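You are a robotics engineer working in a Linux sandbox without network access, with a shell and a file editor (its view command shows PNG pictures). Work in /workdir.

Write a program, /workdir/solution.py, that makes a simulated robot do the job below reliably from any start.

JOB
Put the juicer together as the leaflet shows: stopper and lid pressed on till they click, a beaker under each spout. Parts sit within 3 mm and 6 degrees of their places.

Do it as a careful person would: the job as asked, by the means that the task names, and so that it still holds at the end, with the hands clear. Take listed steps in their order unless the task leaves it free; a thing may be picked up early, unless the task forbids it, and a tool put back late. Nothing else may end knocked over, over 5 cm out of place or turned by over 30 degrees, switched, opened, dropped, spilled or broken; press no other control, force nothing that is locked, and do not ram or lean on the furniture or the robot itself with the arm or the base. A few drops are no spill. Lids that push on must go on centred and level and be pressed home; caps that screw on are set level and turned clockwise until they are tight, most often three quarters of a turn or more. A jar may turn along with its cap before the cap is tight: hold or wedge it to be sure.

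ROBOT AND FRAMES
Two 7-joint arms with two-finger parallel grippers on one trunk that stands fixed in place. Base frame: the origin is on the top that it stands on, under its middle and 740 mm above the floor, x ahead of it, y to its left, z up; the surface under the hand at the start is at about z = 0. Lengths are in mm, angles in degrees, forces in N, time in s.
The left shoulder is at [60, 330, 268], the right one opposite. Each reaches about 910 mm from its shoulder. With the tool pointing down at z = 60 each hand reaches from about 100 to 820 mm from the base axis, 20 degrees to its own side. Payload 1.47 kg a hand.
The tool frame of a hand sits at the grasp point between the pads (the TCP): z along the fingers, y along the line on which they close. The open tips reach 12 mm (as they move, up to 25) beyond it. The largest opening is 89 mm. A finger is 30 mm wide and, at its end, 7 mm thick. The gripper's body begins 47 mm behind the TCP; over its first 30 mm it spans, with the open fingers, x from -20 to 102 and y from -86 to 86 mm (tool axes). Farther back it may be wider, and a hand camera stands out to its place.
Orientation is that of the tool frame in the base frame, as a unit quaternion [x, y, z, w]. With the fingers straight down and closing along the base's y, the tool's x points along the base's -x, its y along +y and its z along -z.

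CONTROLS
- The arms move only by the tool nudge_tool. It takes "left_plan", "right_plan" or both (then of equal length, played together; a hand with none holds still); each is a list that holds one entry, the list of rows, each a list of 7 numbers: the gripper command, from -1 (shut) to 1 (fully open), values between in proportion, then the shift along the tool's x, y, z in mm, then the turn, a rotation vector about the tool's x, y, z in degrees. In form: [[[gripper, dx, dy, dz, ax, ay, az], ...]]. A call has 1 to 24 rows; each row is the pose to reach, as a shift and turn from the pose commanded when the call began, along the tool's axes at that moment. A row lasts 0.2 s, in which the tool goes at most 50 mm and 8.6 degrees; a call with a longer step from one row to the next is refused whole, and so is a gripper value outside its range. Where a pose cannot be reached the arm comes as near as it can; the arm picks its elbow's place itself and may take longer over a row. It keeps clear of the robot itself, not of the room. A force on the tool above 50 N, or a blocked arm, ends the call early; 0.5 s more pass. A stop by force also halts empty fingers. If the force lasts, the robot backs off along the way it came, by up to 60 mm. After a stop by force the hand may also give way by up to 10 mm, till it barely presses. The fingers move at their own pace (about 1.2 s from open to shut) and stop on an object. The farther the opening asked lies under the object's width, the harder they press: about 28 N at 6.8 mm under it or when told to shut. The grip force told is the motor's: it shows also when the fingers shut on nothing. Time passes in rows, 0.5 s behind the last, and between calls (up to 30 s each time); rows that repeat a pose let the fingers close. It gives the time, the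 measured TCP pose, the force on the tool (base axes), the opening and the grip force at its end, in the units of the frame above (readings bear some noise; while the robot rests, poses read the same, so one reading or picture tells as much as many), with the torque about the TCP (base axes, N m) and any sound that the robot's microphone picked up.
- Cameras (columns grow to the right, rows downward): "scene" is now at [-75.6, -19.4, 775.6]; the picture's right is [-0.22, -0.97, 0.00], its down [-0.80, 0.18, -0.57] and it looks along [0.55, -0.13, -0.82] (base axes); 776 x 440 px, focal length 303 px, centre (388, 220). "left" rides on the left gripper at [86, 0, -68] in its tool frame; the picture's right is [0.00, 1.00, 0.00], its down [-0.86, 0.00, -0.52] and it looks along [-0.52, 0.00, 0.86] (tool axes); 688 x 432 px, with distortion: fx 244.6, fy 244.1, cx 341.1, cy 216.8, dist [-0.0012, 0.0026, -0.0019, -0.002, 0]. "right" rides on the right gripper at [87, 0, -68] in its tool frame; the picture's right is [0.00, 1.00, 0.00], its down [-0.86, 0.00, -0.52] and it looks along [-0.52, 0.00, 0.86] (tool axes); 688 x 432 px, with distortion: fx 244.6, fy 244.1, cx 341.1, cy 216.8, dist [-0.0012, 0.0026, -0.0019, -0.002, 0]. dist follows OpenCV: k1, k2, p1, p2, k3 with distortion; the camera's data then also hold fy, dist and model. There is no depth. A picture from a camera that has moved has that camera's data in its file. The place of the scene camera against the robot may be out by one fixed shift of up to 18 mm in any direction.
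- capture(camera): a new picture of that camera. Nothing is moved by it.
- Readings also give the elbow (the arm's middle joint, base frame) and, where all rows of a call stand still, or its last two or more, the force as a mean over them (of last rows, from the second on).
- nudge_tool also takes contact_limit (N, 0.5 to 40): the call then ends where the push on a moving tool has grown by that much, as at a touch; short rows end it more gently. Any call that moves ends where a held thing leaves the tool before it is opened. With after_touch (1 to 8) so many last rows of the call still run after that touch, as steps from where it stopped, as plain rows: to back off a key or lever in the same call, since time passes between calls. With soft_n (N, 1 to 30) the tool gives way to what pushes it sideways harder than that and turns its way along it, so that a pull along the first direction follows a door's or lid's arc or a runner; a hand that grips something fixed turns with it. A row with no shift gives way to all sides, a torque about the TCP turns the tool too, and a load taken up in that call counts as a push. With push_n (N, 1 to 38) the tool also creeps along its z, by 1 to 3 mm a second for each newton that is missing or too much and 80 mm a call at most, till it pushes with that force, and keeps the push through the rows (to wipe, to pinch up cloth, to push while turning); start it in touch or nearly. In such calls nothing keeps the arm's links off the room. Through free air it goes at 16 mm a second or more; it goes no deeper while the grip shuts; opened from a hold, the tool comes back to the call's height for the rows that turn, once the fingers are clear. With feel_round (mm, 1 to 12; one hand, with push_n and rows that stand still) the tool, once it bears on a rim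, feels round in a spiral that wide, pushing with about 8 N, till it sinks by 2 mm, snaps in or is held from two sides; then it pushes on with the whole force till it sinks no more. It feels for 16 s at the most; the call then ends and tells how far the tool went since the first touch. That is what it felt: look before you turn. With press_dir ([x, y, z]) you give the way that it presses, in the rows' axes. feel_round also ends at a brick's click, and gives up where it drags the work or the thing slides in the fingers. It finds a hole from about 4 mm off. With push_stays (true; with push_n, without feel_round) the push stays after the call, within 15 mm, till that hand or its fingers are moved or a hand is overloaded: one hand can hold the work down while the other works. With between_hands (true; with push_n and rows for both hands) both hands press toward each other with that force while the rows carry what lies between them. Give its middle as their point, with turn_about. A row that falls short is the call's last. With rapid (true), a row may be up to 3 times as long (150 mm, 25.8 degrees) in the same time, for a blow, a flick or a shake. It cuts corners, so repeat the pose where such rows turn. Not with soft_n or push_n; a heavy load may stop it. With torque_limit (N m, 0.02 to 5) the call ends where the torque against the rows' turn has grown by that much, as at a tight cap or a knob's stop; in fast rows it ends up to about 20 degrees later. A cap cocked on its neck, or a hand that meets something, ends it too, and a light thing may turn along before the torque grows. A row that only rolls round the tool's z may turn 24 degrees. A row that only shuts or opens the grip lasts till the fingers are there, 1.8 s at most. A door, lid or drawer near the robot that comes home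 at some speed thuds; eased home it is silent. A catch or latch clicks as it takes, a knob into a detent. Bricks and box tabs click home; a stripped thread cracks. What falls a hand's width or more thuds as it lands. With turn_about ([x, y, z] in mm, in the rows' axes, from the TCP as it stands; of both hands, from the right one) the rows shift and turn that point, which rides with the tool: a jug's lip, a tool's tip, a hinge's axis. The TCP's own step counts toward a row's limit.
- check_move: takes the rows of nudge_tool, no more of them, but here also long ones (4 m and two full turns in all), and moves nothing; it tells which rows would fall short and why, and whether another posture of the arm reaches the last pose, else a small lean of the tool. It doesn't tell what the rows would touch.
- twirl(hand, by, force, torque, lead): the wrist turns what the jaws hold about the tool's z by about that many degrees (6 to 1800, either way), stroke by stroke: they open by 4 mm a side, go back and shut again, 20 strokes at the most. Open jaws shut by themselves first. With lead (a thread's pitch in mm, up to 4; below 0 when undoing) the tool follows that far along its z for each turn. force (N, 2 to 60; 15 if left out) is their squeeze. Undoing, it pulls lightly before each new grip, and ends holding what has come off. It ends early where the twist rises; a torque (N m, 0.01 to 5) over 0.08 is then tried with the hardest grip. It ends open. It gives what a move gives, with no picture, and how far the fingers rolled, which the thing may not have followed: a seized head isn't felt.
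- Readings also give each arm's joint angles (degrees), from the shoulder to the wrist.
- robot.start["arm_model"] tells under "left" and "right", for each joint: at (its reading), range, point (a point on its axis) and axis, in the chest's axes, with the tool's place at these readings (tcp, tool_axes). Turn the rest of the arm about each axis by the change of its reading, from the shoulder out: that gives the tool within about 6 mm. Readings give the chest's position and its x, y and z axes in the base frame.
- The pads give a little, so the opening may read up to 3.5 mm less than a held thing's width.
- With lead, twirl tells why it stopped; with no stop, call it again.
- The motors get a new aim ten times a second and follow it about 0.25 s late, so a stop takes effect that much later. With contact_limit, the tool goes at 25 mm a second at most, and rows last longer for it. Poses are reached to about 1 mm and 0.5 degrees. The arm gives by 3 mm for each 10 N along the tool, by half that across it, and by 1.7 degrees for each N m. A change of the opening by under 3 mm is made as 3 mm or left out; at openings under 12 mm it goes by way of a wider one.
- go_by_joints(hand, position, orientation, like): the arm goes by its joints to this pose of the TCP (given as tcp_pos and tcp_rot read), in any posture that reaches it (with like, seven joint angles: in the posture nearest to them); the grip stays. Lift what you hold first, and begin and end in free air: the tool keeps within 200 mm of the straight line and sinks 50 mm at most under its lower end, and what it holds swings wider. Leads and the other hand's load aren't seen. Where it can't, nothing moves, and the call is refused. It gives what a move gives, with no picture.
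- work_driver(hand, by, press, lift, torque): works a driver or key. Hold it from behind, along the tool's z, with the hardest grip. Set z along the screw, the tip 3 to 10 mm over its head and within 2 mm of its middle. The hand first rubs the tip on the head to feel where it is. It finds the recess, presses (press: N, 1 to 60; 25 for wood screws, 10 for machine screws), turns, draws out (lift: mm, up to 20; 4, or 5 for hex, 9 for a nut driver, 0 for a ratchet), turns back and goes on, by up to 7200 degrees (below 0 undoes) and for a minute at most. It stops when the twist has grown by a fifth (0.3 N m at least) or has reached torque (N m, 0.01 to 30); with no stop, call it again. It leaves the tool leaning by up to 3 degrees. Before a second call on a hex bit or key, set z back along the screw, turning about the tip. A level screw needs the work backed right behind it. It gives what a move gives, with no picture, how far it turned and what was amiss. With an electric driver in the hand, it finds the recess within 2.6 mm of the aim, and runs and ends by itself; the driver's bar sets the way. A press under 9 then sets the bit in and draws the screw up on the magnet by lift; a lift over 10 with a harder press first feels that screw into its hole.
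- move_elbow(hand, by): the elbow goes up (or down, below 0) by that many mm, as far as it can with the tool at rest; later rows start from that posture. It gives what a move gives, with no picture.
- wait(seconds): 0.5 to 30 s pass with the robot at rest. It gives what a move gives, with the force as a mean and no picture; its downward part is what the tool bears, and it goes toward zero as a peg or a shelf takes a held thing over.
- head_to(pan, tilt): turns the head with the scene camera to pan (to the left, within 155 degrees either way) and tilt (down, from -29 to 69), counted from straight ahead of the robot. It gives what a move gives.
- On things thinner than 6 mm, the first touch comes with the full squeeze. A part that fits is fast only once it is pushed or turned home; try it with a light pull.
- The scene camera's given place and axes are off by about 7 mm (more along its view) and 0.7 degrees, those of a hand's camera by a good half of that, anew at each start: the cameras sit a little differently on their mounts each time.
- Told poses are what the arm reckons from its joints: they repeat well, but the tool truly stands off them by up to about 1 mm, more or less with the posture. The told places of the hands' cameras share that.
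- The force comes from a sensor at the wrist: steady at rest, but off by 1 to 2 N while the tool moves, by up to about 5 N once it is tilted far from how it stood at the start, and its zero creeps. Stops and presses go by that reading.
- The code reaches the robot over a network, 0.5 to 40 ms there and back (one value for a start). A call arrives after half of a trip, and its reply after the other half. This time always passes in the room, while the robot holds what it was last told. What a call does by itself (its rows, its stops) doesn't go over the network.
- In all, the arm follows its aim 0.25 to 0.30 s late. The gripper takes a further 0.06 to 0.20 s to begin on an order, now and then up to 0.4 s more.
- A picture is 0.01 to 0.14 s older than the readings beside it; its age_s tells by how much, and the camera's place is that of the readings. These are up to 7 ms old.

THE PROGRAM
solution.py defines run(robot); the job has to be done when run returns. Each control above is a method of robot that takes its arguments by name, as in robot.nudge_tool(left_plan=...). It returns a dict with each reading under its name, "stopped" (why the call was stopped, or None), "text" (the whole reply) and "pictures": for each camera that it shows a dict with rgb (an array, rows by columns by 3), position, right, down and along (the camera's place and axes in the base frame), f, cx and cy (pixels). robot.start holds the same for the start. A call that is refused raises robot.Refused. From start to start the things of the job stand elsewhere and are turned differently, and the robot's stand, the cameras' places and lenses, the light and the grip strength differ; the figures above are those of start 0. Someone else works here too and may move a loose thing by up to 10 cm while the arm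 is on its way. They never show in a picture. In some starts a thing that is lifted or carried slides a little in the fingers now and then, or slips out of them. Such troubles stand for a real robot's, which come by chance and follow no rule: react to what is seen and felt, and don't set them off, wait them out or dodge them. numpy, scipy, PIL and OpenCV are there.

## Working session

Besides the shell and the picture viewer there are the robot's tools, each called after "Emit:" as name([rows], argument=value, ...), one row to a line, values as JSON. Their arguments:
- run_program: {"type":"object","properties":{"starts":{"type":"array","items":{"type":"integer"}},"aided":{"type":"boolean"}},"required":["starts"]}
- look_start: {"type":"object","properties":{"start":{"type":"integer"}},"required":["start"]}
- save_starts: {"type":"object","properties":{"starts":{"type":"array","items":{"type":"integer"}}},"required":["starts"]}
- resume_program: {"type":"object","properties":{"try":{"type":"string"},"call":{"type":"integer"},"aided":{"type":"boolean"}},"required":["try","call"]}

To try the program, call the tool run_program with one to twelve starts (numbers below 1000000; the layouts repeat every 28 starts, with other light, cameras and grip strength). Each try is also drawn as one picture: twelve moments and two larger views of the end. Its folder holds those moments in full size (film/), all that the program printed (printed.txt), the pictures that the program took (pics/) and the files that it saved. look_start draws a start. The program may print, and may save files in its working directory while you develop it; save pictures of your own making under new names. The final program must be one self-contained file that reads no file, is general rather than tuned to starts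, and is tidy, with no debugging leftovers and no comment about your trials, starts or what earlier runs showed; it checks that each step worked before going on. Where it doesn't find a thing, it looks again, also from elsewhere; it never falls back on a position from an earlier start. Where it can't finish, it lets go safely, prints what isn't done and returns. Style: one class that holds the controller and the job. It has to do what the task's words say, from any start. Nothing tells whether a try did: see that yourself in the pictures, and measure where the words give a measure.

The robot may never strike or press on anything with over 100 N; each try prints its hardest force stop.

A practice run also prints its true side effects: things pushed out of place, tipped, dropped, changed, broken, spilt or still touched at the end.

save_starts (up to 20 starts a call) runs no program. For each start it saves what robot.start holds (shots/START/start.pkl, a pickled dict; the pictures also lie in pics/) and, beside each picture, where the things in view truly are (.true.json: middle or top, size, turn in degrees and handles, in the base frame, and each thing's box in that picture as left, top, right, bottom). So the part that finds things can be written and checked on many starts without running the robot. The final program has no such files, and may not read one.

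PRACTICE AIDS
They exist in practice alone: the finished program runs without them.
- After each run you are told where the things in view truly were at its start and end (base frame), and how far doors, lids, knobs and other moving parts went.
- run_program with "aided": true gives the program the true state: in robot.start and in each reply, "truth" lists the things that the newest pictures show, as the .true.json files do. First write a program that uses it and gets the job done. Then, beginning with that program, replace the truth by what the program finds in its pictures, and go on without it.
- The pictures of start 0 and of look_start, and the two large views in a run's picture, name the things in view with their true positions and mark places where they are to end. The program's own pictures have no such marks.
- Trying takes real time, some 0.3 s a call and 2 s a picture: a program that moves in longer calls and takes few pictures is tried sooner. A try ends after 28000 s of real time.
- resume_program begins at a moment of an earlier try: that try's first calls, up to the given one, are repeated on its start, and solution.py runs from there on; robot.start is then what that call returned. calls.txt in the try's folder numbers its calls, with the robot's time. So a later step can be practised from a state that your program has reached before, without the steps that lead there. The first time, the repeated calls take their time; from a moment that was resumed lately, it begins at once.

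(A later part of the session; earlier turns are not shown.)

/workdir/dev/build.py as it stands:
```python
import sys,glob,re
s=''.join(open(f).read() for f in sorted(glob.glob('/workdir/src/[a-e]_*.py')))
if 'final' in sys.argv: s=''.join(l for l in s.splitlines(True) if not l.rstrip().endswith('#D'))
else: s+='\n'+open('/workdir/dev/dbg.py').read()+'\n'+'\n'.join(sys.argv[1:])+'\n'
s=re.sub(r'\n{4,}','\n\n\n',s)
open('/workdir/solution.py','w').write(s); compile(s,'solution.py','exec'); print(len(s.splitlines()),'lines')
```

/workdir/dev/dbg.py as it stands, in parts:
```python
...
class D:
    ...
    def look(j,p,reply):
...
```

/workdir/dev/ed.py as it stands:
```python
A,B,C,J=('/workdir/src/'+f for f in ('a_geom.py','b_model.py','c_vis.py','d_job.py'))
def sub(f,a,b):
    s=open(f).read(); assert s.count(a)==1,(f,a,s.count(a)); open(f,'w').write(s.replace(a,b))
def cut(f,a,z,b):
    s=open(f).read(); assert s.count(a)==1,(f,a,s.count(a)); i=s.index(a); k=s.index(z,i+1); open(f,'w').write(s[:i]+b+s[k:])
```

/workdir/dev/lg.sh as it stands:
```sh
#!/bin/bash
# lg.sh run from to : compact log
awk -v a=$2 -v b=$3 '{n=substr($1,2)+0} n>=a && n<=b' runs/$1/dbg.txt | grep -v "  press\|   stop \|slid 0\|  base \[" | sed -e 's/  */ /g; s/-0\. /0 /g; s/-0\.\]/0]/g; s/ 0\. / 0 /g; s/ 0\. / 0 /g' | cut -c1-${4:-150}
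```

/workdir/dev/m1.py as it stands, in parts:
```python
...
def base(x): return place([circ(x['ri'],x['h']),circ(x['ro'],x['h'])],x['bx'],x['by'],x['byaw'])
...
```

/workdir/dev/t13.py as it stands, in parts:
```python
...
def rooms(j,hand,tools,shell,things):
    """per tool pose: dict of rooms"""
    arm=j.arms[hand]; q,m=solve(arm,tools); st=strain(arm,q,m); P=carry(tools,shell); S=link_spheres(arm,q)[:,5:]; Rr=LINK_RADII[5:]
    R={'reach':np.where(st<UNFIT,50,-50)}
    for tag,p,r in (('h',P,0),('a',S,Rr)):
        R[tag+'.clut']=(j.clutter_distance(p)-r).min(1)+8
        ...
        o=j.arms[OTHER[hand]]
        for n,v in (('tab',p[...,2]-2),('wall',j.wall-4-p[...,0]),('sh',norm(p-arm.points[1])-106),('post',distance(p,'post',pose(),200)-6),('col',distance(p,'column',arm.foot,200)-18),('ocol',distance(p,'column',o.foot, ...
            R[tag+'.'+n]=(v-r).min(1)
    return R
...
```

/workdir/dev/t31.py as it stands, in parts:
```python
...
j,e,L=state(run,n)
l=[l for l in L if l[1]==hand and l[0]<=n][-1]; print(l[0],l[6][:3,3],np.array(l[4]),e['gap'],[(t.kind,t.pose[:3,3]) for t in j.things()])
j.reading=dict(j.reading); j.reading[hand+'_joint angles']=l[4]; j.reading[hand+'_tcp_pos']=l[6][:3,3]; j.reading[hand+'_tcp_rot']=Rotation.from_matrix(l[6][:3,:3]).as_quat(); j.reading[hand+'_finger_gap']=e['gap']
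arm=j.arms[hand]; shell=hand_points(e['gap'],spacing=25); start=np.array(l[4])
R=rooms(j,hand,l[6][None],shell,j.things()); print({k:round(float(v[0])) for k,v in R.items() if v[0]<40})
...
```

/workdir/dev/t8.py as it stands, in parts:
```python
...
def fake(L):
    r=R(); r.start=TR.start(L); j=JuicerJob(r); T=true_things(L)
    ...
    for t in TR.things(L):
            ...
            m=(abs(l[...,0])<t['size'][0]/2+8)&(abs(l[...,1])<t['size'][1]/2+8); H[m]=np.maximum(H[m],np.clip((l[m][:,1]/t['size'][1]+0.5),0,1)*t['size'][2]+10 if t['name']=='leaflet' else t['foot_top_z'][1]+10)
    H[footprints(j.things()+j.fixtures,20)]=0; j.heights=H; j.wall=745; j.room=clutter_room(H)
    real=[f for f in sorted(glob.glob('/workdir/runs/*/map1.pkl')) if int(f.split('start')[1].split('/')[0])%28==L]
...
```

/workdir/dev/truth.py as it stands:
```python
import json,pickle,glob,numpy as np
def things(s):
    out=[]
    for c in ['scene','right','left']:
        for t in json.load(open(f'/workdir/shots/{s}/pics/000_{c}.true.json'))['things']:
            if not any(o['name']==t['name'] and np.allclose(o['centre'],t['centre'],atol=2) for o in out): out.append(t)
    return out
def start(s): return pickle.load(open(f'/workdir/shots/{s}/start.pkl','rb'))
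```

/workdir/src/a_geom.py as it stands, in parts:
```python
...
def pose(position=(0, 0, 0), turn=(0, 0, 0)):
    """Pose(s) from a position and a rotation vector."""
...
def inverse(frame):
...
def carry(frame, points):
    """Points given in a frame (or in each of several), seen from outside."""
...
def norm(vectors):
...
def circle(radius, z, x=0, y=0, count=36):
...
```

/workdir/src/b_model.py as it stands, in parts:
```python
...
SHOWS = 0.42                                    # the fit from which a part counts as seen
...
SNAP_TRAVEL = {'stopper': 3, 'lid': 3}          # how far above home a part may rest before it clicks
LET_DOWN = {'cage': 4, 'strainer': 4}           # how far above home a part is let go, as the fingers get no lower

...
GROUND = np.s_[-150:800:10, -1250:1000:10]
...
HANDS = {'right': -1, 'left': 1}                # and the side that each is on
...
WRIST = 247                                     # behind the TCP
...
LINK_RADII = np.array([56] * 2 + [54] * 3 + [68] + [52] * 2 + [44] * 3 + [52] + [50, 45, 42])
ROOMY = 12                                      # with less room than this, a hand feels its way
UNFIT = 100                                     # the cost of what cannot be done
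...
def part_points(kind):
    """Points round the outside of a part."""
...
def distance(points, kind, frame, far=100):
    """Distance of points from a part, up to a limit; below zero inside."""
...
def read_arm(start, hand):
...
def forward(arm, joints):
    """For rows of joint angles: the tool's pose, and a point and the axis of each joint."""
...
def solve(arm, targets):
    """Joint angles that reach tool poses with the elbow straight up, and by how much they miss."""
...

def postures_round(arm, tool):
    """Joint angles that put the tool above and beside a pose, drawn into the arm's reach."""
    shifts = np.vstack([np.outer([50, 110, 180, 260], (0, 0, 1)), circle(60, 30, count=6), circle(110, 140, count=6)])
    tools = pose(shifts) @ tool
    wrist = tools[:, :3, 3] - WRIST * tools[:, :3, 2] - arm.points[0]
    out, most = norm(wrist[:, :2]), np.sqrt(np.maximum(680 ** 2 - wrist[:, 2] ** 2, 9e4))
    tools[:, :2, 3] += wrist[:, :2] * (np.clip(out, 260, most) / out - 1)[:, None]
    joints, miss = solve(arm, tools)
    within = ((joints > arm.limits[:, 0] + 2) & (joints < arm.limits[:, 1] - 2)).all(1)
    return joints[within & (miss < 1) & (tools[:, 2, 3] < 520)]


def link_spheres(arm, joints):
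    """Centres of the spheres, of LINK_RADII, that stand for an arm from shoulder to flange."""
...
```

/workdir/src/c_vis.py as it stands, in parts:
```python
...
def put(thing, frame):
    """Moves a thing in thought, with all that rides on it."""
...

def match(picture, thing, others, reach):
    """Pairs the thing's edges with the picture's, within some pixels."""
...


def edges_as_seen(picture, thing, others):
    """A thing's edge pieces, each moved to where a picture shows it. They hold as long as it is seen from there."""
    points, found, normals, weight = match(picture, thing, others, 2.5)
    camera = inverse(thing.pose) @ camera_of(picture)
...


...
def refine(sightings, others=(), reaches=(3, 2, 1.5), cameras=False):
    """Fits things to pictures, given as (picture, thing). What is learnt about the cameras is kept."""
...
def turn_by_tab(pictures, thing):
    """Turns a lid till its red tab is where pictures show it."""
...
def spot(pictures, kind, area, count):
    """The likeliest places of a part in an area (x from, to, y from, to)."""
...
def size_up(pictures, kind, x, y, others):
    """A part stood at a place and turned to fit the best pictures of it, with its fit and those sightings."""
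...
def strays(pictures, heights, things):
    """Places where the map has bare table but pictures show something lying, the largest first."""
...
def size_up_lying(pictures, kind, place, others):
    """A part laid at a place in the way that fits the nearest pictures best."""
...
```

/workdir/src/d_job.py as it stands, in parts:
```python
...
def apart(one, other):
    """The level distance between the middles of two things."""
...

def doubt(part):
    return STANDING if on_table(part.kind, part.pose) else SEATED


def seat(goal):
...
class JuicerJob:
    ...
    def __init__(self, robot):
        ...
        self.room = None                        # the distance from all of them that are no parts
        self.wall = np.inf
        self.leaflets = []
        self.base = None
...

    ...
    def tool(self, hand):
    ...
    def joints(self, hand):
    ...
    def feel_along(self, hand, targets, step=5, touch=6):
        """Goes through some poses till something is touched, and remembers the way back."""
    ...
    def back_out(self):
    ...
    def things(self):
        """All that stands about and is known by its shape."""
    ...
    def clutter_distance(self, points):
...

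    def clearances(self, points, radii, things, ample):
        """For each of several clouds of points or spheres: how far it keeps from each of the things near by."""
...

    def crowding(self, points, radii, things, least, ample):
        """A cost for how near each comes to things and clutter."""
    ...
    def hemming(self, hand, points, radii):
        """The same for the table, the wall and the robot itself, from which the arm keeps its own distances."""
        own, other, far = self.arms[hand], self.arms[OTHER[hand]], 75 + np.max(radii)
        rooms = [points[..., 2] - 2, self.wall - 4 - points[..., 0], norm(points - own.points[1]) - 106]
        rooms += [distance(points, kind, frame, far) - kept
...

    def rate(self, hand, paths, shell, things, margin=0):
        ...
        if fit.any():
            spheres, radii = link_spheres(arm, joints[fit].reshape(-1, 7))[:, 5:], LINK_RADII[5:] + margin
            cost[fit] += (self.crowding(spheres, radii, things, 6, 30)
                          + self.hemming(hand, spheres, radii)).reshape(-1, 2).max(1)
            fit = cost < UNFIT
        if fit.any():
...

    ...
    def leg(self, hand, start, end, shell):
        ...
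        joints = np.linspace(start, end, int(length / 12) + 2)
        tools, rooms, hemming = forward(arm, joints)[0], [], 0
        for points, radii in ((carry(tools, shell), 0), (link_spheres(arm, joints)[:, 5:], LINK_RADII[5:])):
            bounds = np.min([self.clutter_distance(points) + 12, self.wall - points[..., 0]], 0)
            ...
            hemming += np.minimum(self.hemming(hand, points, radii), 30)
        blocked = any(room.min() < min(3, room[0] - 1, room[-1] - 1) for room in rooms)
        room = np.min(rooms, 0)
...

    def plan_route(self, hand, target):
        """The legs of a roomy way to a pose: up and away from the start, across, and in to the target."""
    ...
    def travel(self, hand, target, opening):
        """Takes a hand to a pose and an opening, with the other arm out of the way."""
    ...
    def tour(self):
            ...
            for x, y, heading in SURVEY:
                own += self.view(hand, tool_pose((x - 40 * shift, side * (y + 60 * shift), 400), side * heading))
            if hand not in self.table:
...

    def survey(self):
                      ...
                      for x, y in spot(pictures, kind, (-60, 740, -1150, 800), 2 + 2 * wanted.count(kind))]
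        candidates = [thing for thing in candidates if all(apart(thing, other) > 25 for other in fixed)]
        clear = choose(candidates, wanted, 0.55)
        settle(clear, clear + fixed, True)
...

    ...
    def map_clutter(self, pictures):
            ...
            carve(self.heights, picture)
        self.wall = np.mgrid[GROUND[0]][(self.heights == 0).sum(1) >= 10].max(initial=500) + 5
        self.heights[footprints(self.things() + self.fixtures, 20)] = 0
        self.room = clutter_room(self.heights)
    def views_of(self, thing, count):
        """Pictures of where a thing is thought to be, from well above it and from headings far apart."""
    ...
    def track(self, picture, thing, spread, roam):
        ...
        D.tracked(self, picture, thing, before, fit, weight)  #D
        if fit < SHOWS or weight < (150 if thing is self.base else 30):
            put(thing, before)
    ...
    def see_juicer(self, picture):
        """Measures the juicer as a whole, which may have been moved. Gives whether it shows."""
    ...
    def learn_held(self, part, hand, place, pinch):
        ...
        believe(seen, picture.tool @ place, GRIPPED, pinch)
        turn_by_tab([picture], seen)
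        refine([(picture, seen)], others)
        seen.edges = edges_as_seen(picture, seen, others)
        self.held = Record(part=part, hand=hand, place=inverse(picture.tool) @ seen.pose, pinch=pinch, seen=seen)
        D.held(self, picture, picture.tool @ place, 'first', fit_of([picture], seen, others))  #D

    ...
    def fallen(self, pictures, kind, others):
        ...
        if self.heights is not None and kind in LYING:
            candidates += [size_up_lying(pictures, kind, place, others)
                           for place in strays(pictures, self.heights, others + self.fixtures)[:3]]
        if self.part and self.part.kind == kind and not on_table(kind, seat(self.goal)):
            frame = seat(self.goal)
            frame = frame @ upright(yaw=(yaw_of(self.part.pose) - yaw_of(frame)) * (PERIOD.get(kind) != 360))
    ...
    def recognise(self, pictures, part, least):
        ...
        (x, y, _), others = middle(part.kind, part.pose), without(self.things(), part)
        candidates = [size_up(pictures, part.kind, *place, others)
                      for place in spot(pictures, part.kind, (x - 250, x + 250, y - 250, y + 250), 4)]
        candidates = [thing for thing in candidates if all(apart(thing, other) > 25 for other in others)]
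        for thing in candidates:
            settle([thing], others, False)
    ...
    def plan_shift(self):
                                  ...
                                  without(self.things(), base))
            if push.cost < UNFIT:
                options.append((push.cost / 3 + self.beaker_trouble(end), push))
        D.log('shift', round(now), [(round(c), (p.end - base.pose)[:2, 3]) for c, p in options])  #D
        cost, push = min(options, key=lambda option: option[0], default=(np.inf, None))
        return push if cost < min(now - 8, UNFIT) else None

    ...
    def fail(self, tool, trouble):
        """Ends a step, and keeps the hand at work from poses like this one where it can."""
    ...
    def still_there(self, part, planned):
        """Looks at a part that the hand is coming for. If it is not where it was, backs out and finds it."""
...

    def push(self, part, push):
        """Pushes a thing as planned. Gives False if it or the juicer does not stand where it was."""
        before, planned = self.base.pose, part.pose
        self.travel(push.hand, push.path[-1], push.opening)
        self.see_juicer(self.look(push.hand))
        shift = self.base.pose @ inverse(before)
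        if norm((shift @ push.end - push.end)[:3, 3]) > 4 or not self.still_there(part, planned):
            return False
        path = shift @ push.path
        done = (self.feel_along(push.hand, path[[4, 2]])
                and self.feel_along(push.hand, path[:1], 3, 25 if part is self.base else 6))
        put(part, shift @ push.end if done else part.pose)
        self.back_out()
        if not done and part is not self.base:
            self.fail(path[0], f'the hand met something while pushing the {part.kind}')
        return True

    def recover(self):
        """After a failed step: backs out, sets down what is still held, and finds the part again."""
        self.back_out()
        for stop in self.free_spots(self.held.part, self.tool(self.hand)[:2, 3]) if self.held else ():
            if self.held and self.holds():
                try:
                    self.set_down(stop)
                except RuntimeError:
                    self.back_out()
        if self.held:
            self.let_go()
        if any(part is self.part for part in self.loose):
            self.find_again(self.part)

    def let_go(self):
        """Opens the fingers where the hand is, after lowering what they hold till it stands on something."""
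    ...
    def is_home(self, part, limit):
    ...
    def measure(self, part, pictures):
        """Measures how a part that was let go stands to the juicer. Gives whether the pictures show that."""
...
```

```bash
cd /workdir; grep -h "recognise" runs/01[5678]*/dbg.txt | grep -v "holder" | sed -e 's/  */ /g' | python3 -c "
import sys,re
for l in sys.stdin:
    c=re.findall(r'(-?[\d.]+)@\[(.*?)\]t(\d+)',l); c.sort(key=lambda x:-float(x[0]))
    print(l.split()[0],l.split()[2],[(x[0],'t'+x[2]) for x in c[:3]])
" | head -60; dev/lg.sh 018_start60 160 222 170 | grep -v "feeling\|track"
```

```text
[81] stopper [('0.84', 't0')]
[90] stopper [('0.85', 't0')]
[99] stopper [('0.84', 't0')]
[108] stopper [('0.84', 't0')]
[117] stopper [('0.84', 't0')]
[146] strainer [('0.38', 't0')]
[153] strainer [('0.87', 't0')]
[161] strainer [('0.39', 't0')]
[168] strainer [('0.87', 't0')]
[176] strainer [('0.42', 't0')]
[183] strainer [('0.87', 't0')]
[191] strainer [('0.39', 't0')]
[198] strainer [('0.87', 't0')]
[255] lid [('0.70', 't0')]
[330] beaker [('0.75', 't0'), ('0.36', 't0'), ('0.27', 't0')]
[336] beaker [('0.75', 't0'), ('0.32', 't0'), ('0.26', 't0')]
[342] beaker [('0.73', 't0'), ('0.30', 't0'), ('0.26', 't0')]
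[348] beaker [('0.74', 't0'), ('0.30', 't0'), ('0.18', 't0')]
[354] beaker [('0.76', 't0'), ('0.29', 't0'), ('0.19', 't0')]
[360] beaker [('0.74', 't0'), ('0.37', 't0'), ('0.32', 't0')]
[366] beaker [('0.73', 't0'), ('0.28', 't0'), ('0.24', 't0')]
[172] auger [('0.89', 't0'), ('0.28', 't0'), ('0.20', 't0')]
[124] cage [('0.77', 't0')]
[146] cage [('0.72', 't0')]
[170] cage [('0.71', 't0'), ('0.11', 't0'), ('0.10', 't0')]
[283] lid [('0.68', 't0')]
[388] lid [('0.66', 't0')]
[396] lid [('0.48', 't0')]
[403] lid [('0.65', 't0')]
[641] beaker [('0.84', 't0'), ('0.09', 't0')]
[671] beaker [('0.88', 't0'), ('0.14', 't0')]
[690] beaker [('0.86', 't0')]
[710] beaker [('0.86', 't0')]
[730] beaker [('0.87', 't0')]
[750] beaker [('0.87', 't0')]
[770] beaker [('0.88', 't0')]
[790] beaker [('0.88', 't0')]
[810] beaker [('0.87', 't0')]
[830] beaker [('0.86', 't0')]
[850] beaker [('0.86', 't0')]
[870] beaker [('0.86', 't0')]
[890] beaker [('0.86', 't0')]
[96] stopper [('0.88', 't0'), ('0.00', 't0')]
[133] stopper [('0.86', 't0'), ('0.00', 't0')]
[168] stopper [('0.88', 't0'), ('0.00', 't0')]
[204] stopper [('0.86', 't0'), ('0.00', 't0')]
[533] beaker [('0.36', 't88'), ('0.27', 't88'), ('0.14', 't0')]
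[573] beaker [('0.27', 't88'), ('0.19', 't88'), ('0.13', 't0')]
[606] beaker [('0.25', 't88'), ('0.16', 't88'), ('0.12', 't0')]
[135] cage [('0.84', 't0'), ('0.13', 't89'), ('0.12', 't89')]
[171] strainer [('0.81', 't0')]
[226] auger [('0.72', 't0'), ('0.16', 't0')]
[467] beaker [('0.75', 't0'), ('0.17', 't0'), ('0.15', 't0')]
[473] beaker [('0.71', 't0'), ('0.14', 't0'), ('0.00', 't0')]
[479] beaker [('0.76', 't0'), ('0.19', 't0'), ('0.12', 't0')]
[485] beaker [('0.73', 't0'), ('0.17', 't0'), ('0.00', 't0')]
[103] stopper [('0.85', 't1'), ('0.27', 't90'), ('0.03', 't0')]
[101] stopper [('0.86', 't0')]
[134] stopper [('0.85', 't0')]
[398] beaker [('0.78', 't0'), ('0.30', 't0'), ('0.25', 't0')]
[160] held strainer gap 6.0 first 0.67 [ 0.3 -0.3 0.1 0 0.1 0 ]
[164] held strainer gap 6.0 steady 0.91 [ 0.3 -0.5 0.2 0 0 0 ]
[164] carry strainer 7.5 turn 45 [ 0 0 34.] [ 0 0 34.]
[168] held strainer gap 6.0 steady 0.92 [-0.7 0.2 0.5 0 0 0 ]
[172] set strainer short [ 0.1 -0.6 0.1] [-0.1, -0.4, -0.8]
[177] sits strainer 1 [ 0.7 0.8 -0.6] tilt 0.1 turn 45.0
[177] == done strainer clock 327.6 real 1278 cpu 99
[177] plan auger taking [0.3 2.3] setting [0. 2.3]
[177] -> right 0.5 lean -15 True
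[189] held auger gap 18.0 first 0.90 [-0.2 0.1 0 0.1 -0.1 0 ]
[193] held auger gap 18.0 steady 0.92 [ 0.4 -0.1 0.3 0 0 0 ]
[193] carry auger 0.1 turn 0 [0 0 37.] [0 0 37.]
[195] STOPPED go_by_joints stopped (right hand): the held thing left the tool; the commanded pose is now the measured one [287. 102. 278.3]
[195] heard thud
[195] LANDED right [ -47.5 422.1 -102.4 0.6 0.3 -147.4] [ 59.8 -0.2 -4. 110.4 15.9 68.3 90.8] [ 15.6 -40.1 0 127.5 -15. 92.3 -91.7]
[195] TROUBLE the right arm did not get there: stopped (right hand): the held thing left the tool; the commanded pose is now the measured one
[202] recognise auger 0.74@[304.7 132.8 49. ]t0 0.24@[68.5 -7.4 49. ]t0
[202] plan auger taking [0. 2.3] setting [4. 2.3]
[202] -> right 4.0 lean 0 True
[213] held auger gap 18.0 first 0.95 [-0.1 -0.3 0.7 0 0 0 ]
[217] held auger gap 18.0 steady 0.91 [-0.1 -0.2 -0.1 -0.1 0 0 ]
[217] carry auger 4.0 turn 0 [0 0 37.] [0 0 37.]
[221] held auger gap 18.0 steady 0.88 [-0.1 -0.5 0.1 -0.2 0.2 0 ]
```

```bash
cd /workdir; mkdir -p dev/old/src_ctx6; cp src/*.py dev/old/src_ctx6/; PYTHONPATH=dev python3 - <<'E'
from ed import *
# walls
sub(J,"        self.wall = np.inf\n","        self.walls = np.full(2, np.inf)         # the x of the wall ahead and the y of that to the left\n")
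sub(J,"rooms = [points[..., 2] - 2, self.wall - 4 - points[..., 0], norm(points - own.points[1]) - 106]",
      "rooms = [points[..., 2] - 2, self.wall_distance(points) - 4, norm(points - own.points[1]) - 106]")
sub(J,"    def clearances(self","    def wall_distance(self, points):\n        return np.minimum(self.walls[0] - points[..., 0], self.walls[1] - points[..., 1])\n\n    def clearances(self")
sub(J,"for the table, the wall and","for the table, the walls and")
sub(J,"        self.wall = np.mgrid[GROUND[0]][(self.heights == 0).sum(1) >= 10].max(initial=500) + 5\n",
      "        self.walls = [np.mgrid[GROUND[axis]][(self.heights == 0).sum(1 - axis) >= 10].max(initial=least) + 5\n                      for axis, least in enumerate((500, 850))]\n")
sub(J,"side * (y + 60 * shift), 400)","side * (y - 45 * shift), 400)")
# upper arm
sub(J,"""            spheres, radii = link_spheres(arm, joints[fit].reshape(-1, 7))[:, 5:], LINK_RADII[5:] + margin
            cost[fit] += (self.crowding(spheres, radii, things, 6, 30)
                          + self.hemming(hand, spheres, radii)).reshape(-1, 2).max(1)
""","""            spheres, radii = link_spheres(arm, joints[fit].reshape(-1, 7)), LINK_RADII + margin
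            cost[fit] += (self.crowding(spheres[:, SWINGING], radii[SWINGING], things, 6, 30)
                          + self.hemming(hand, spheres[:, LOWER_ARM], radii[LOWER_ARM])).reshape(-1, 2).max(1)
""")
cut(J,"        tools, rooms, hemming = forward(arm, joints)[0], [], 0\n","        blocked = any(","""        tools, spheres, rooms = forward(arm, joints)[0], link_spheres(arm, joints), []
        for points, radii in ((carry(tools, shell), 0), (spheres[:, SWINGING], LINK_RADII[SWINGING])):
            bounds = np.minimum(self.clutter_distance(points) + 12, self.wall_distance(points))
            rooms += [(bounds - radii).min(1), (points[..., 2] - radii).min(1) / 2.5,
                      *self.clearances(points, radii, self.things(), 60)]
        hemming = sum(np.minimum(self.hemming(hand, *cloud), 30)
                      for cloud in ((carry(tools, shell), 0), (spheres[:, LOWER_ARM], LINK_RADII[LOWER_ARM])))
""")
sub(B,"ROOMY = 12 ","SWINGING, LOWER_ARM = np.s_[3:], np.s_[5:]      # which of those may meet things, and the robot itself\nROOMY = 12 ")
# drawn-in vias
cut(B,"def postures_round","    joints, miss = solve(arm, tools)\n    within",'''def postures_round(arm, tool):
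    """Joint angles that put the tool above and beside a pose, drawn into the arm's reach or, the last, well in."""
    shifts = np.vstack([np.outer([50, 110, 180, 260], (0, 0, 1)), circle(60, 30, count=6), circle(110, 140, count=6),
                        np.outer([430, 500] - tool[2, 3], (0, 0, 1))])
    tools = pose(shifts) @ tool
    wrist = tools[:, :3, 3] - WRIST * tools[:, :3, 2] - arm.points[0]
    out, most = norm(wrist[:, :2]), np.sqrt(np.maximum(680 ** 2 - wrist[:, 2] ** 2, 9e4))
    most[-2:] = 380
    tools[:, :2, 3] += wrist[:, :2] * (np.clip(out, 260, most) / out - 1)[:, None]
''')
# recognition
sub(J,"def doubt(part):",'''def stands_free(thing, others):
    """Whether a thing that was spotted stands in none of some others. The stopper may stand in its holder."""
    points = carry(thing.pose, part_points(thing.kind))
    return all(distance(points, other.kind, other.pose).min() > -8 for other in others if other.kind != 'holder')


def doubt(part):''')
sub(J,"        candidates = [thing for thing in candidates if all(apart(thing, other) > 25 for other in fixed)]\n",
      "        candidates = [thing for thing in candidates if stands_free(thing, fixed + self.fixtures)]\n")
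sub(J,"""        candidates = [size_up(pictures, part.kind, *place, others)
                      for place in spot(pictures, part.kind, (x - 250, x + 250, y - 250, y + 250), 4)]
        candidates = [thing for thing in candidates if all(apart(thing, other) > 25 for other in others)]
""","""        candidates = [size_up(pictures, part.kind, *place, others)
                      for place in [(x, y), *spot(pictures, part.kind, (x - 250, x + 250, y - 250, y + 250), 4)]]
        candidates = [thing for thing in candidates if stands_free(thing, others + self.fixtures)]
""")
sub(J,"""            candidates += [size_up_lying(pictures, kind, place, others)
                           for place in strays(pictures, self.heights, others + self.fixtures)[:3]]
""","""            candidates += [size_up_lying(pictures, kind, place, others)
                           for place in strays(pictures, self.heights, others + self.fixtures)[:3]]
            candidates = [thing for thing in candidates if stands_free(thing, others + self.fixtures)]
""")
sub(J,"        if fit < SHOWS or weight <","        if fit < (0.3 if thing.kind == 'beaker' else SHOWS) or weight <")
# the pusher
sub(B,"LET_DOWN = {'cage': 4, 'strainer': 4}           # how far above home a part is let go, as the fingers get no lower",
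      "LET_DOWN = {'cage': 4, 'strainer': 4, 'pusher': 8}      # and how far it is let go, as the fingers get no lower")
sub(J,"""        turn_by_tab([picture], seen)
        refine([(picture, seen)], others)
        seen.edges = edges_as_seen(picture, seen, others)
""","""        turn_by_tab([picture], seen)
        blur = 1.5 if part.kind == 'pusher' else 1      # its edges are rounded
        refine([(picture, seen)], others, (3 * blur, 2 * blur, 1.5 * blur))
        seen.edges = edges_as_seen(picture, seen, others, 2.5 * blur)
""")
sub(C,"def edges_as_seen(picture, thing, others):","def edges_as_seen(picture, thing, others, reach):")
sub(C,"match(picture, thing, others, 2.5)","match(picture, thing, others, reach)")
# pushes
cut(J,"    def push(self, part, push):","    def recover(self):",'''    def push(self, part, push):
        """Pushes a thing as planned. Gives False if it or the juicer does not stand where it was."""
        before, planned = self.base.pose, part.pose
        self.travel(push.hand, push.path[-1], push.opening)
        self.see_juicer(self.look(push.hand))
        if norm(carry(self.base.pose @ inverse(before), push.end[None, :3, 3])[0] - push.end[:3, 3]) > 6:
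            return False
        if not self.still_there(part, planned):
            return False
        put(self.base, before)
        done = (self.feel_along(push.hand, push.path[[4, 2]])
                and self.feel_along(push.hand, push.path[:1], 3, 25 if part is self.base else 6))
        put(part, push.end if done else planned)
        self.back_out()
        if not done and part is not self.base:
            self.fail(push.path[0], f'the hand met something while pushing the {part.kind}')
        return True

    def push_in(self, part, push):
        """Pushes a beaker most of the way, measures it, and pushes on in the same way by what is left."""
        way = (push.end - part.pose)[:3, 3]
        short = pose(-way * min(0.5, 12 / norm(way)))
        push.path[0], push.end = short @ push.path[0], short @ push.end
        if not (self.push(part, push) and self.measure(part, self.views_of(part, 2))):
            return False
        left = (seat(self.goal) - part.pose)[:3, 3] * (1, 1, 0)
        if left @ way < norm(way) or norm((part.pose - push.end)[:2, 3]) > 6:
            return True
        push.path[0], push.end = pose(left) @ push.path[0], seat(self.goal)
        return self.push(part, push)

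''')
sub(J,"""            if push.cost < UNFIT:
                return self.push(part, push)
""","""            if push.cost < UNFIT:
                return self.push_in(part, push)
            if self.is_home(part, 2.7):
                return True
""")
E
sed -i 's/j\.wall=745/j.walls=[745,895 if L==7 else 995]/; s/j\.heights,j\.wall=pickle.load(open(real\[-1\],.rb.))\[:2\];/j.heights,w=pickle.load(open(real[-1],"rb"))[:2]; j.walls[0]=np.ravel(w)[0];/' dev/t8.py; sed -i "s/j.heights,j.wall,_,j.arms=\(pickle.load(open(f'.workdir.runs.{run}.map1.pkl','rb'))\);/j.heights,w,_,j.arms=\1; j.walls[0]=np.ravel(w)[0];/" dev/t19.py; sed -i "s/j.wall-4-p\[...,0\]/j.wall_distance(p)-4/" dev/t13.py; sed -i 's/j\.wall,/j.walls,/g' dev/dbg.py; grep -n "wall" dev/t8.py dev/t19.py dev/dbg.py | cut -c1-220
cd dev; export OMP_NUM_THREADS=1; python3 t31.py 018_start60 479 left | tail -2;  (python3 t8.py $(seq 0 13) > /tmp/a.txt & python3 t8.py $(seq 14 27) > /tmp/b.txt; wait); cat /tmp/a.txt /tmp/b.txt
```

```text
dev/t8.py:19:    H[footprints(j.things()+j.fixtures,20)]=0; j.heights=H; j.walls=[745,895 if L==7 else 995]; j.room=clutter_room(H)
dev/t8.py:21:    if real: j.heights,w=pickle.load(open(real[-1],"rb"))[:2]; j.walls[0]=np.ravel(w)[0]; j.heights[footprints(j.leaflets,20)]=0; j.room=clutter_room(j.heights)
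dev/t19.py:6:    j.heights,w,_,j.arms=pickle.load(open(f'/workdir/runs/{run}/map1.pkl','rb')); j.walls[0]=np.ravel(w)[0]; j.room=clutter_room(j.heights)
dev/dbg.py:32:        D.log('survey wall',j.walls,{h:twist(m.pose) for h,m in j.mounts.items()})
dev/dbg.py:36:        pickle.dump((j.heights,j.walls,[(t.kind,t.pose) for t in j.things()],j.arms),open(f'map{j.tours}.pkl','wb'))
 60. 60. 60. 60. 60. 60. 60. 60. 60. 60.]
   route left 35.7 [(49, 56, 499), (110, 10, 450), (9, 1, 420)]
0 R SHOVEr9[-44.   0.] T132 SHIFTr3[ 17. -41.] bowl:r1/-15 stop:r5/0 cage:r7/0 stra:r7/0 auge:r1/-15 lid:r0/0 push:r1/0 beak:r1/-15>PUSHr3 beak:r5/-30 37s
1 R T3 bowl:r1/-15 stop:r7/0 cage:r15/0 stra:r7/0 auge:r1/-15 lid:r0/0 push:r1/0 beak:r5/-30 beak:r5/-30 16s
2  T4 bowl:r1/-15 stop:r5/0 cage:r7/0 stra:r7/0 auge:r0/0 lid:r0/0 push:r1/0 beak:r5/-30 beak:r1/-15>PUSHr5 20s
3 R T5 bowl:r1/-15 stop:r13/0 cage:r7/0 stra:r7/0 auge:r8/-30 lid:r0/0 push:r1/0 beak:r5/-30 beak:r4/-30>PUSHr7 21s
4 R T3 bowl:r0/0 stop:r8/-15 cage:r7/0 stra:r7/0 auge:r1/-15 lid:r0/0 push:r1/0 beak:r3/-30>PUSHr5 beak:r5/-30 18s
5 R T6 bowl:r0/0 stop:r5/0 cage:r7/0 stra:r7/0 auge:l3/-15 lid:r4/-30 push:r1/-15 beak:l4/-30>PUSHr16 beak:r5/-30 18s
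6 R T3 bowl:r0/0 stop:r7/0 cage:r7/0 stra:r7/0 auge:l9/15 lid:r3/0 push:r3/-30 beak:l20/-30 beak:r5/-30>PUSHr3 22s
7 R T7 bowl:r9/0 stop:r18/-30 cage:r9/0 stra:r7/0 auge:r1/-15 lid:r9/0 push:r1/0 beak:r2/-30>PUSHr10 beak:r20/-30 19s
8 R T107 SHIFTr3[43.  8.] bowl:r0/0 stop:r5/0 cage:r8/0 stra:l14/0 auge:l12/-30 lid:r2/0 push:l7/-30 beak:l14/-30 beak:l8/-30>PUSHr24 24s
9  T3 bowl:r0/0 stop:r11/-30 cage:r7/0 stra:r7/0 auge:r2/-15 lid:r0/0 push:r1/0 beak:r5/-30 beak:r11/-30 13s
10 R T5 bowl:r0/0 stop:r5/0 cage:r7/0 stra:r7/0 auge:r1/15 lid:r0/0 push:l13/-30 beak:r3/-15>PUSHr6 beak:l27/-30 20s
11  T5 bowl:r0/0 stop:r5/0 cage:r7/0 stra:l9/0 auge:l1/15 lid:r2/0 push:r11/-45 beak:r0/-15>PUSHr6 beak:r5/-30 20s
12 R T3 bowl:r0/0 stop:r5/0 cage:r8/0 stra:r7/0 auge:l4/-15 lid:r2/0 push:r23/30 beak:r5/-30 beak:r7/-30 16s
13 R T3 bowl:r1/-15 stop:l7/0 cage:l7/0 stra:r9/0 auge:r0/0 lid:r0/0 push:l7/-30 beak:r7/-30 beak:r8/-30 14s
14  T3 bowl:r0/0 stop:r8/-15 cage:r27/-10>r7/0 stra:r7/0 auge:r0/0 lid:r0/0 push:r1/0 beak:r2/-30>PUSHr3 beak:r5/-30 22s
15  T3 bowl:r1/-15 stop:r5/0 cage:r7/0 stra:r7/0 auge:l4/-15 lid:r3/0 push:l12/-15 beak:r18/-30 beak:r5/-30 24s
16  T3 bowl:r0/0 stop:r5/0 cage:r8/0 stra:r7/0 auge:r0/0 lid:r0/0 push:r1/0 beak:r5/-30 beak:r5/-30 19s
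17  T3 bowl:r0/0 stop:r5/0 cage:r7/0 stra:r7/0 auge:r0/0 lid:r0/0 push:r1/0 beak:r5/-30 beak:r5/-30 16s
18  T3 bowl:r1/-15 stop:r5/0 cage:r7/0 stra:r7/0 auge:r2/-15 lid:r1/-15 push:r1/-15 beak:r14/-30 beak:r5/-30 20s
19  T3 bowl:r1/-15 stop:r5/0 cage:r7/0 stra:r7/0 auge:l3/-15 lid:r2/0 push:r2/-15 beak:r5/-30 beak:r0/0>PUSHr3 25s
20 R T3 bowl:r1/-15 stop:l7/0 cage:l7/0 stra:l7/0 auge:l1/-15 lid:r2/0 push:r1/-15 beak:PUSHr4 beak:r5/-30 19s
21  T3 bowl:r1/0 stop:r5/0 cage:r7/0 stra:r7/0 auge:r0/0 lid:r0/0 push:r1/-15 beak:r5/-30 beak:r7/-30 20s
22 R SHOVEr10[-44.   0.] T3 EARLY stopper7[340. -20.] bowl:r0/0 stop:r5/0 cage:r7/0 stra:r7/0 auge:r0/0 lid:r1/0 push:r1/0 beak:r6/-30 beak:r12/-30 14s
23  T5 bowl:r0/0 stop:r5/0 cage:r7/0 stra:r7/0 auge:l13/-30 lid:r3/-15 push:r1/0 beak:r3/-15>PUSHr5 beak:r5/-30 15s
24 R T3 bowl:r0/0 stop:r8/-15 cage:r7/0 stra:r7/0 auge:r1/-15 lid:r0/0 push:r1/0 beak:r5/-30 beak:r1/-15>PUSHr4 19s
25 R T6 EARLY stopper15[ 380. -100.] bowl:r1/0 stop:r8/-15 cage:r7/0 stra:r7/0 auge:r19/30 lid:r0/0 push:r5/30 beak:r5/-30 beak:l40/-30 14s
26  T7 bowl:r0/0 stop:r5/0 cage:r10/0 stra:r7/0 auge:l3/-15 lid:l0/0 push:r6/30 beak:r5/-30 beak:l10/-30 15s
27 R T24 SHIFTr13[-34.  28.] bowl:r0/0 stop:r8/-15 cage:r7/0 stra:r7/0 auge:r0/0 lid:r0/0 push:r1/0 beak:r6/-30 beak:r0/0>PUSHr6 28s
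```

```bash
cd /workdir/dev; export OMP_NUM_THREADS=1; cat >> t31.py <<'E'
for leg in j.plan_route(hand,arm.parking):
    i=leg.room.argmin(); R=rooms(j,hand,leg.tools[i][None],shell,j.things()); print(leg.tools[i][:3,3],leg.joints[i],leg.room[i],{k:round(float(v[0])) for k,v in R.items() if v[0]<40})
E
python3 t31.py 018_start60 479 left | tail -3
```

```text
[ 336. -297.  390.] [  68.   34.    4.   50.  -14.   79. -138.] 56.169960021972656 {}
[495. 366. 469.] [  -2.   -9.    0.   89.   -5.   92. -111.] 9.96147052318338 {'a.wall': 6}
[250. 740. 420.] [-65.  -2.   0.  88.   0.  94. -95.] 0.5443858339353937 {'a.wall': -3}
```

```bash
cd /workdir/dev; export OMP_NUM_THREADS=1; cat >> t31.py <<'E'
print(j.walls); print(link_spheres(arm,leg.joints[-1:])[0]); print(arm.points, arm.axes)
E
python3 t31.py 018_start60 479 left | tail -30
```

```text
[250. 740. 420.] [-65.  -2.   0.  88.   0.  94. -95.] 0.5443858339353937 {'a.wall': -3}
[745, 995]
[[ 96. 313. 268.]
 [ 23. 347. 268.]
 [ 58. 327. 356.]
 [ 57. 324. 429.]
 [ 56. 321. 502.]
 [ 77. 367. 563.]
 [344. 942. 690.]
 [319. 888. 685.]
 [294. 834. 681.]
 [268. 780. 676.]
 [243. 725. 671.]
 [218. 671. 667.]
 [250. 740. 667.]
 [250. 740. 625.]
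 [250. 740. 585.]]
[[ 60. 330. 268.]
 [ 60. 330. 268.]
 [ 83. 320. 560.]
 [124. 288. 556.]
 [401.  77. 598.]
 [401.  77. 598.]
 [462.  30. 501.]] [[ 0.  0. -1.]
 [ 0.  1.  0.]
 [-0.  0. -1.]
 [ 1.  1. -0.]
 [-1.  1.  0.]
 [ 1.  1. -0.]
 [-0.  0.  1.]]
```

```bash
cd /workdir/dev; export OMP_NUM_THREADS=1; python3 - <<'E'
from dv import *
for L in (0,4,7,13):
    s=TR.start(L)
    for h in HANDS:
        a=read_arm(s,h); print(L,h,a.axes[4],(a.points[3]-a.points[4])@a.axes[4], np.cross(a.points[3]-a.points[4],a.axes[4]), s['arm_model'][h]['axis'][4])
E
grep -n "wrist - back\|back \* axes" old/*/*.py
```

```text
0 right [ 0.75  0.63 -0.21] -342.46948103995817 [ 48.76 -60.    -6.06] [0.7477, 0.6287, -0.2138]
0 left [-0.7   0.71  0.04] 342.5365748659529 [ 52.08  52.33 -23.52] [-0.699, 0.714, 0.0396]
4 right [0.78 0.6  0.18] -342.54540261236997 [ 47.01 -50.7  -34.96] [0.7806, 0.5982, 0.1813]
4 left [-0.7   0.71  0.07] 342.53389546730017 [55.08 54.38  3.38] [-0.7028, 0.7083, 0.0652]
7 right [ 0.03 -1.   -0.  ] -342.4226392616105 [-77.46  -2.22  -0.63] [0.0287, -0.9996, -0.0026]
7 left [-0.66  0.72  0.21] 342.54648939759744 [57.09 52.41 -0.3 ] [-0.6604, 0.7206, 0.2112]
13 right [0.74 0.67 0.04] -342.53627040701633 [ 51.1  -54.8  -19.66] [0.7382, 0.6734, 0.0401]
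13 left [-0.75  0.61  0.25] 342.51317018985196 [47.02 61.18 -7.06] [-0.7533, 0.6083, 0.2499]
old/src_ctx5/b_model.py:342:    centres += [wrist - back * axes[:, 4] for back in (300, 240, 180, 120, 60, 0)]
old/src_ctx6/b_model.py:369:    centres += [wrist - back * axes[:, 4] for back in (300, 240, 180, 120, 60, 0)]
old/v1/b_model.py:263:    centres += [wrist - back * axes[:, 4] for back in (300, 240, 180, 120, 60, 0)]
```

```bash
cd /workdir; PYTHONPATH=dev python3 - <<'E'
from ed import *
sub(B,"    centres += [wrist - back * axes[:, 4] for back in (300, 240, 180, 120, 60, 0)]\n",
"    forearm = axes[:, 4] * np.sign((arm.points[4] - arm.points[3]) @ arm.axes[4])\n    centres += [wrist - back * forearm for back in (300, 240, 180, 120, 60, 0)]\n")
E
cd dev; export OMP_NUM_THREADS=1; sed -i 's/^j.reading=dict/j.arms={h:read_arm(TR.start(int(run.split("start")[1])%28),h) for h in HANDS}; j.reading=dict/' t31.py; python3 t31.py 018_start60 479 left | grep route;  (python3 t8.py $(seq 0 13) > /tmp/a.txt & python3 t8.py $(seq 14 27) > /tmp/b.txt; wait); cat /tmp/a.txt /tmp/b.txt
```

```text
   route left 4.4 [(2, 56, 389), (116, 56, 449), (9, 98, 420)]
   route left 4.4 [(2, 56, 389), (116, 56, 449), (9, 98, 420)]
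0 R SHOVEr9[-44.   0.] T132 SHIFTr3[ 17. -41.] bowl:r1/-15 stop:r5/0 cage:r7/0 stra:r7/0 auge:r1/-15 lid:r0/0 push:r1/0 beak:r1/-15>PUSHr3 beak:r5/-30 38s
1 R T3 bowl:r1/-15 stop:r7/0 cage:l10/0 stra:r9/0 auge:r1/-15 lid:r0/0 push:r1/0 beak:r5/-30 beak:r5/-30 16s
2  T4 bowl:r1/-15 stop:r5/0 cage:r7/0 stra:r7/0 auge:r0/0 lid:r0/0 push:r1/0 beak:r5/-30 beak:r1/-15>PUSHr5 20s
3 R T5 bowl:r1/-15 stop:r13/0 cage:r7/0 stra:r7/0 auge:l3/-15 lid:r2/0 push:r1/0 beak:r5/-30 beak:r4/-30>PUSHr7 20s
4 R T3 bowl:r0/0 stop:r8/-15 cage:r7/0 stra:r7/0 auge:r1/-15 lid:r0/0 push:r1/0 beak:r3/-30>PUSHr5 beak:r5/-30 17s
5 R T6 bowl:r0/0 stop:r5/0 cage:r7/0 stra:r7/0 auge:l3/-15 lid:r4/-30 push:r1/-15 beak:l4/-30>PUSHl5 beak:l5/-30 22s
6 R T3 bowl:r0/0 stop:r7/0 cage:r7/0 stra:r7/0 auge:l3/-15 lid:r3/0 push:l3/0 beak:l5/-30 beak:r4/-30>PUSHr4 23s
7 R T7 bowl:r9/0 stop:r18/-30 cage:r9/0 stra:r7/0 auge:r1/-15 lid:r9/0 push:r1/0 beak:r2/-30>PUSHr10 beak:r20/-30 18s
8 R T17 bowl:r0/0 stop:r5/0 cage:r8/0 stra:l9/0 auge:l0/0 lid:r2/0 push:l7/-30 beak:l5/-30 beak:l4/-30>PUSHl17 16s
9  T3 bowl:r0/0 stop:r11/-30 cage:r7/0 stra:r7/0 auge:r2/-15 lid:r0/0 push:r1/0 beak:r5/-30 beak:r11/-30 14s
10 R T5 bowl:r0/0 stop:r5/0 cage:r7/0 stra:r7/0 auge:r1/15 lid:r0/0 push:l4/-15 beak:l2/-30>PUSHl3 beak:l5/-30 24s
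11  T5 bowl:r0/0 stop:r5/0 cage:r7/0 stra:l9/0 auge:l1/15 lid:r2/0 push:l4/-15 beak:l15/45 beak:r7/-30 22s
12 R T3 bowl:r0/0 stop:r5/0 cage:r8/0 stra:r7/0 auge:l4/-15 lid:r2/0 push:l16/-45 beak:l7/-30 beak:l5/-30 18s
13 R T3 bowl:r1/-15 stop:l7/0 cage:l7/0 stra:l7/0 auge:l0/0 lid:r2/0 push:l7/-30 beak:l5/-30 beak:r10/-30 17s
14  T3 bowl:r0/0 stop:r8/-15 cage:l13/0 stra:r9/0 auge:r0/0 lid:r0/0 push:r1/0 beak:r2/-30>PUSHr3 beak:r5/-30 18s
15  T3 bowl:r1/-15 stop:r5/0 cage:r7/0 stra:r7/0 auge:l4/-15 lid:r3/0 push:l12/-15 beak:l1/-15>PUSHl3 beak:r7/-30 24s
16  T3 bowl:r0/0 stop:r5/0 cage:r8/0 stra:r7/0 auge:r0/0 lid:r0/0 push:r1/0 beak:r5/-30 beak:r5/-30 20s
17  T3 bowl:r0/0 stop:r5/0 cage:r7/0 stra:r7/0 auge:r0/0 lid:r0/0 push:r1/0 beak:r5/-30 beak:r5/-30 17s
18  T3 bowl:r1/-15 stop:r5/0 cage:r7/0 stra:r7/0 auge:r2/-15 lid:r1/-15 push:r1/-15 beak:r14/-30 beak:r5/-30 22s
19  T3 bowl:r1/-15 stop:r5/0 cage:r7/0 stra:r7/0 auge:l3/-15 lid:r2/0 push:r2/-15 beak:r5/-30 beak:r15/-30 23s
20 R T3 bowl:r1/-15 stop:l7/0 cage:l7/0 stra:l7/0 auge:l1/-15 lid:r2/0 push:r1/-15 beak:PUSHr4 beak:r5/-30 18s
21  T3 bowl:r1/0 stop:r5/0 cage:r7/0 stra:r7/0 auge:r0/0 lid:r0/0 push:r1/-15 beak:r5/-30 beak:r7/-30 18s
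22 R SHOVEr10[-44.   0.] T3 EARLY stopper7[340. -20.] bowl:r0/0 stop:r5/0 cage:r7/0 stra:r7/0 auge:r0/0 lid:r1/0 push:r1/0 beak:r6/-30 beak:r12/-30 17s
23  T5 bowl:r0/0 stop:r5/0 cage:r7/0 stra:r7/0 auge:l10/-30 lid:r3/-15 push:r1/0 beak:r3/-15>PUSHr5 beak:r5/-30 21s
24 R T3 bowl:r0/0 stop:r8/-15 cage:r7/0 stra:r7/0 auge:r1/-15 lid:r0/0 push:r1/0 beak:r5/-30 beak:r1/-15>PUSHr4 22s
25 R T6 EARLY stopper15[ 380. -100.] bowl:r1/0 stop:r8/-15 cage:r7/0 stra:r7/0 auge:l4/-15 lid:r2/0 push:l3/0 beak:r7/-30 beak:l8/-30 17s
26  T6 bowl:r0/0 stop:r5/0 cage:r10/0 stra:r7/0 auge:l2/0 lid:l0/0 push:l1/0 beak:l5/-30 beak:l8/-45 18s
27 R T24 SHIFTr13[-34.  28.] bowl:r0/0 stop:r8/-15 cage:r7/0 stra:r7/0 auge:r0/0 lid:r0/0 push:r1/0 beak:r6/-30 beak:r0/0>PUSHr6 32s
```

```bash
cd /workdir; python3 dev/build.py "MAXFAIL=7"
```

```text
2032 lines
```

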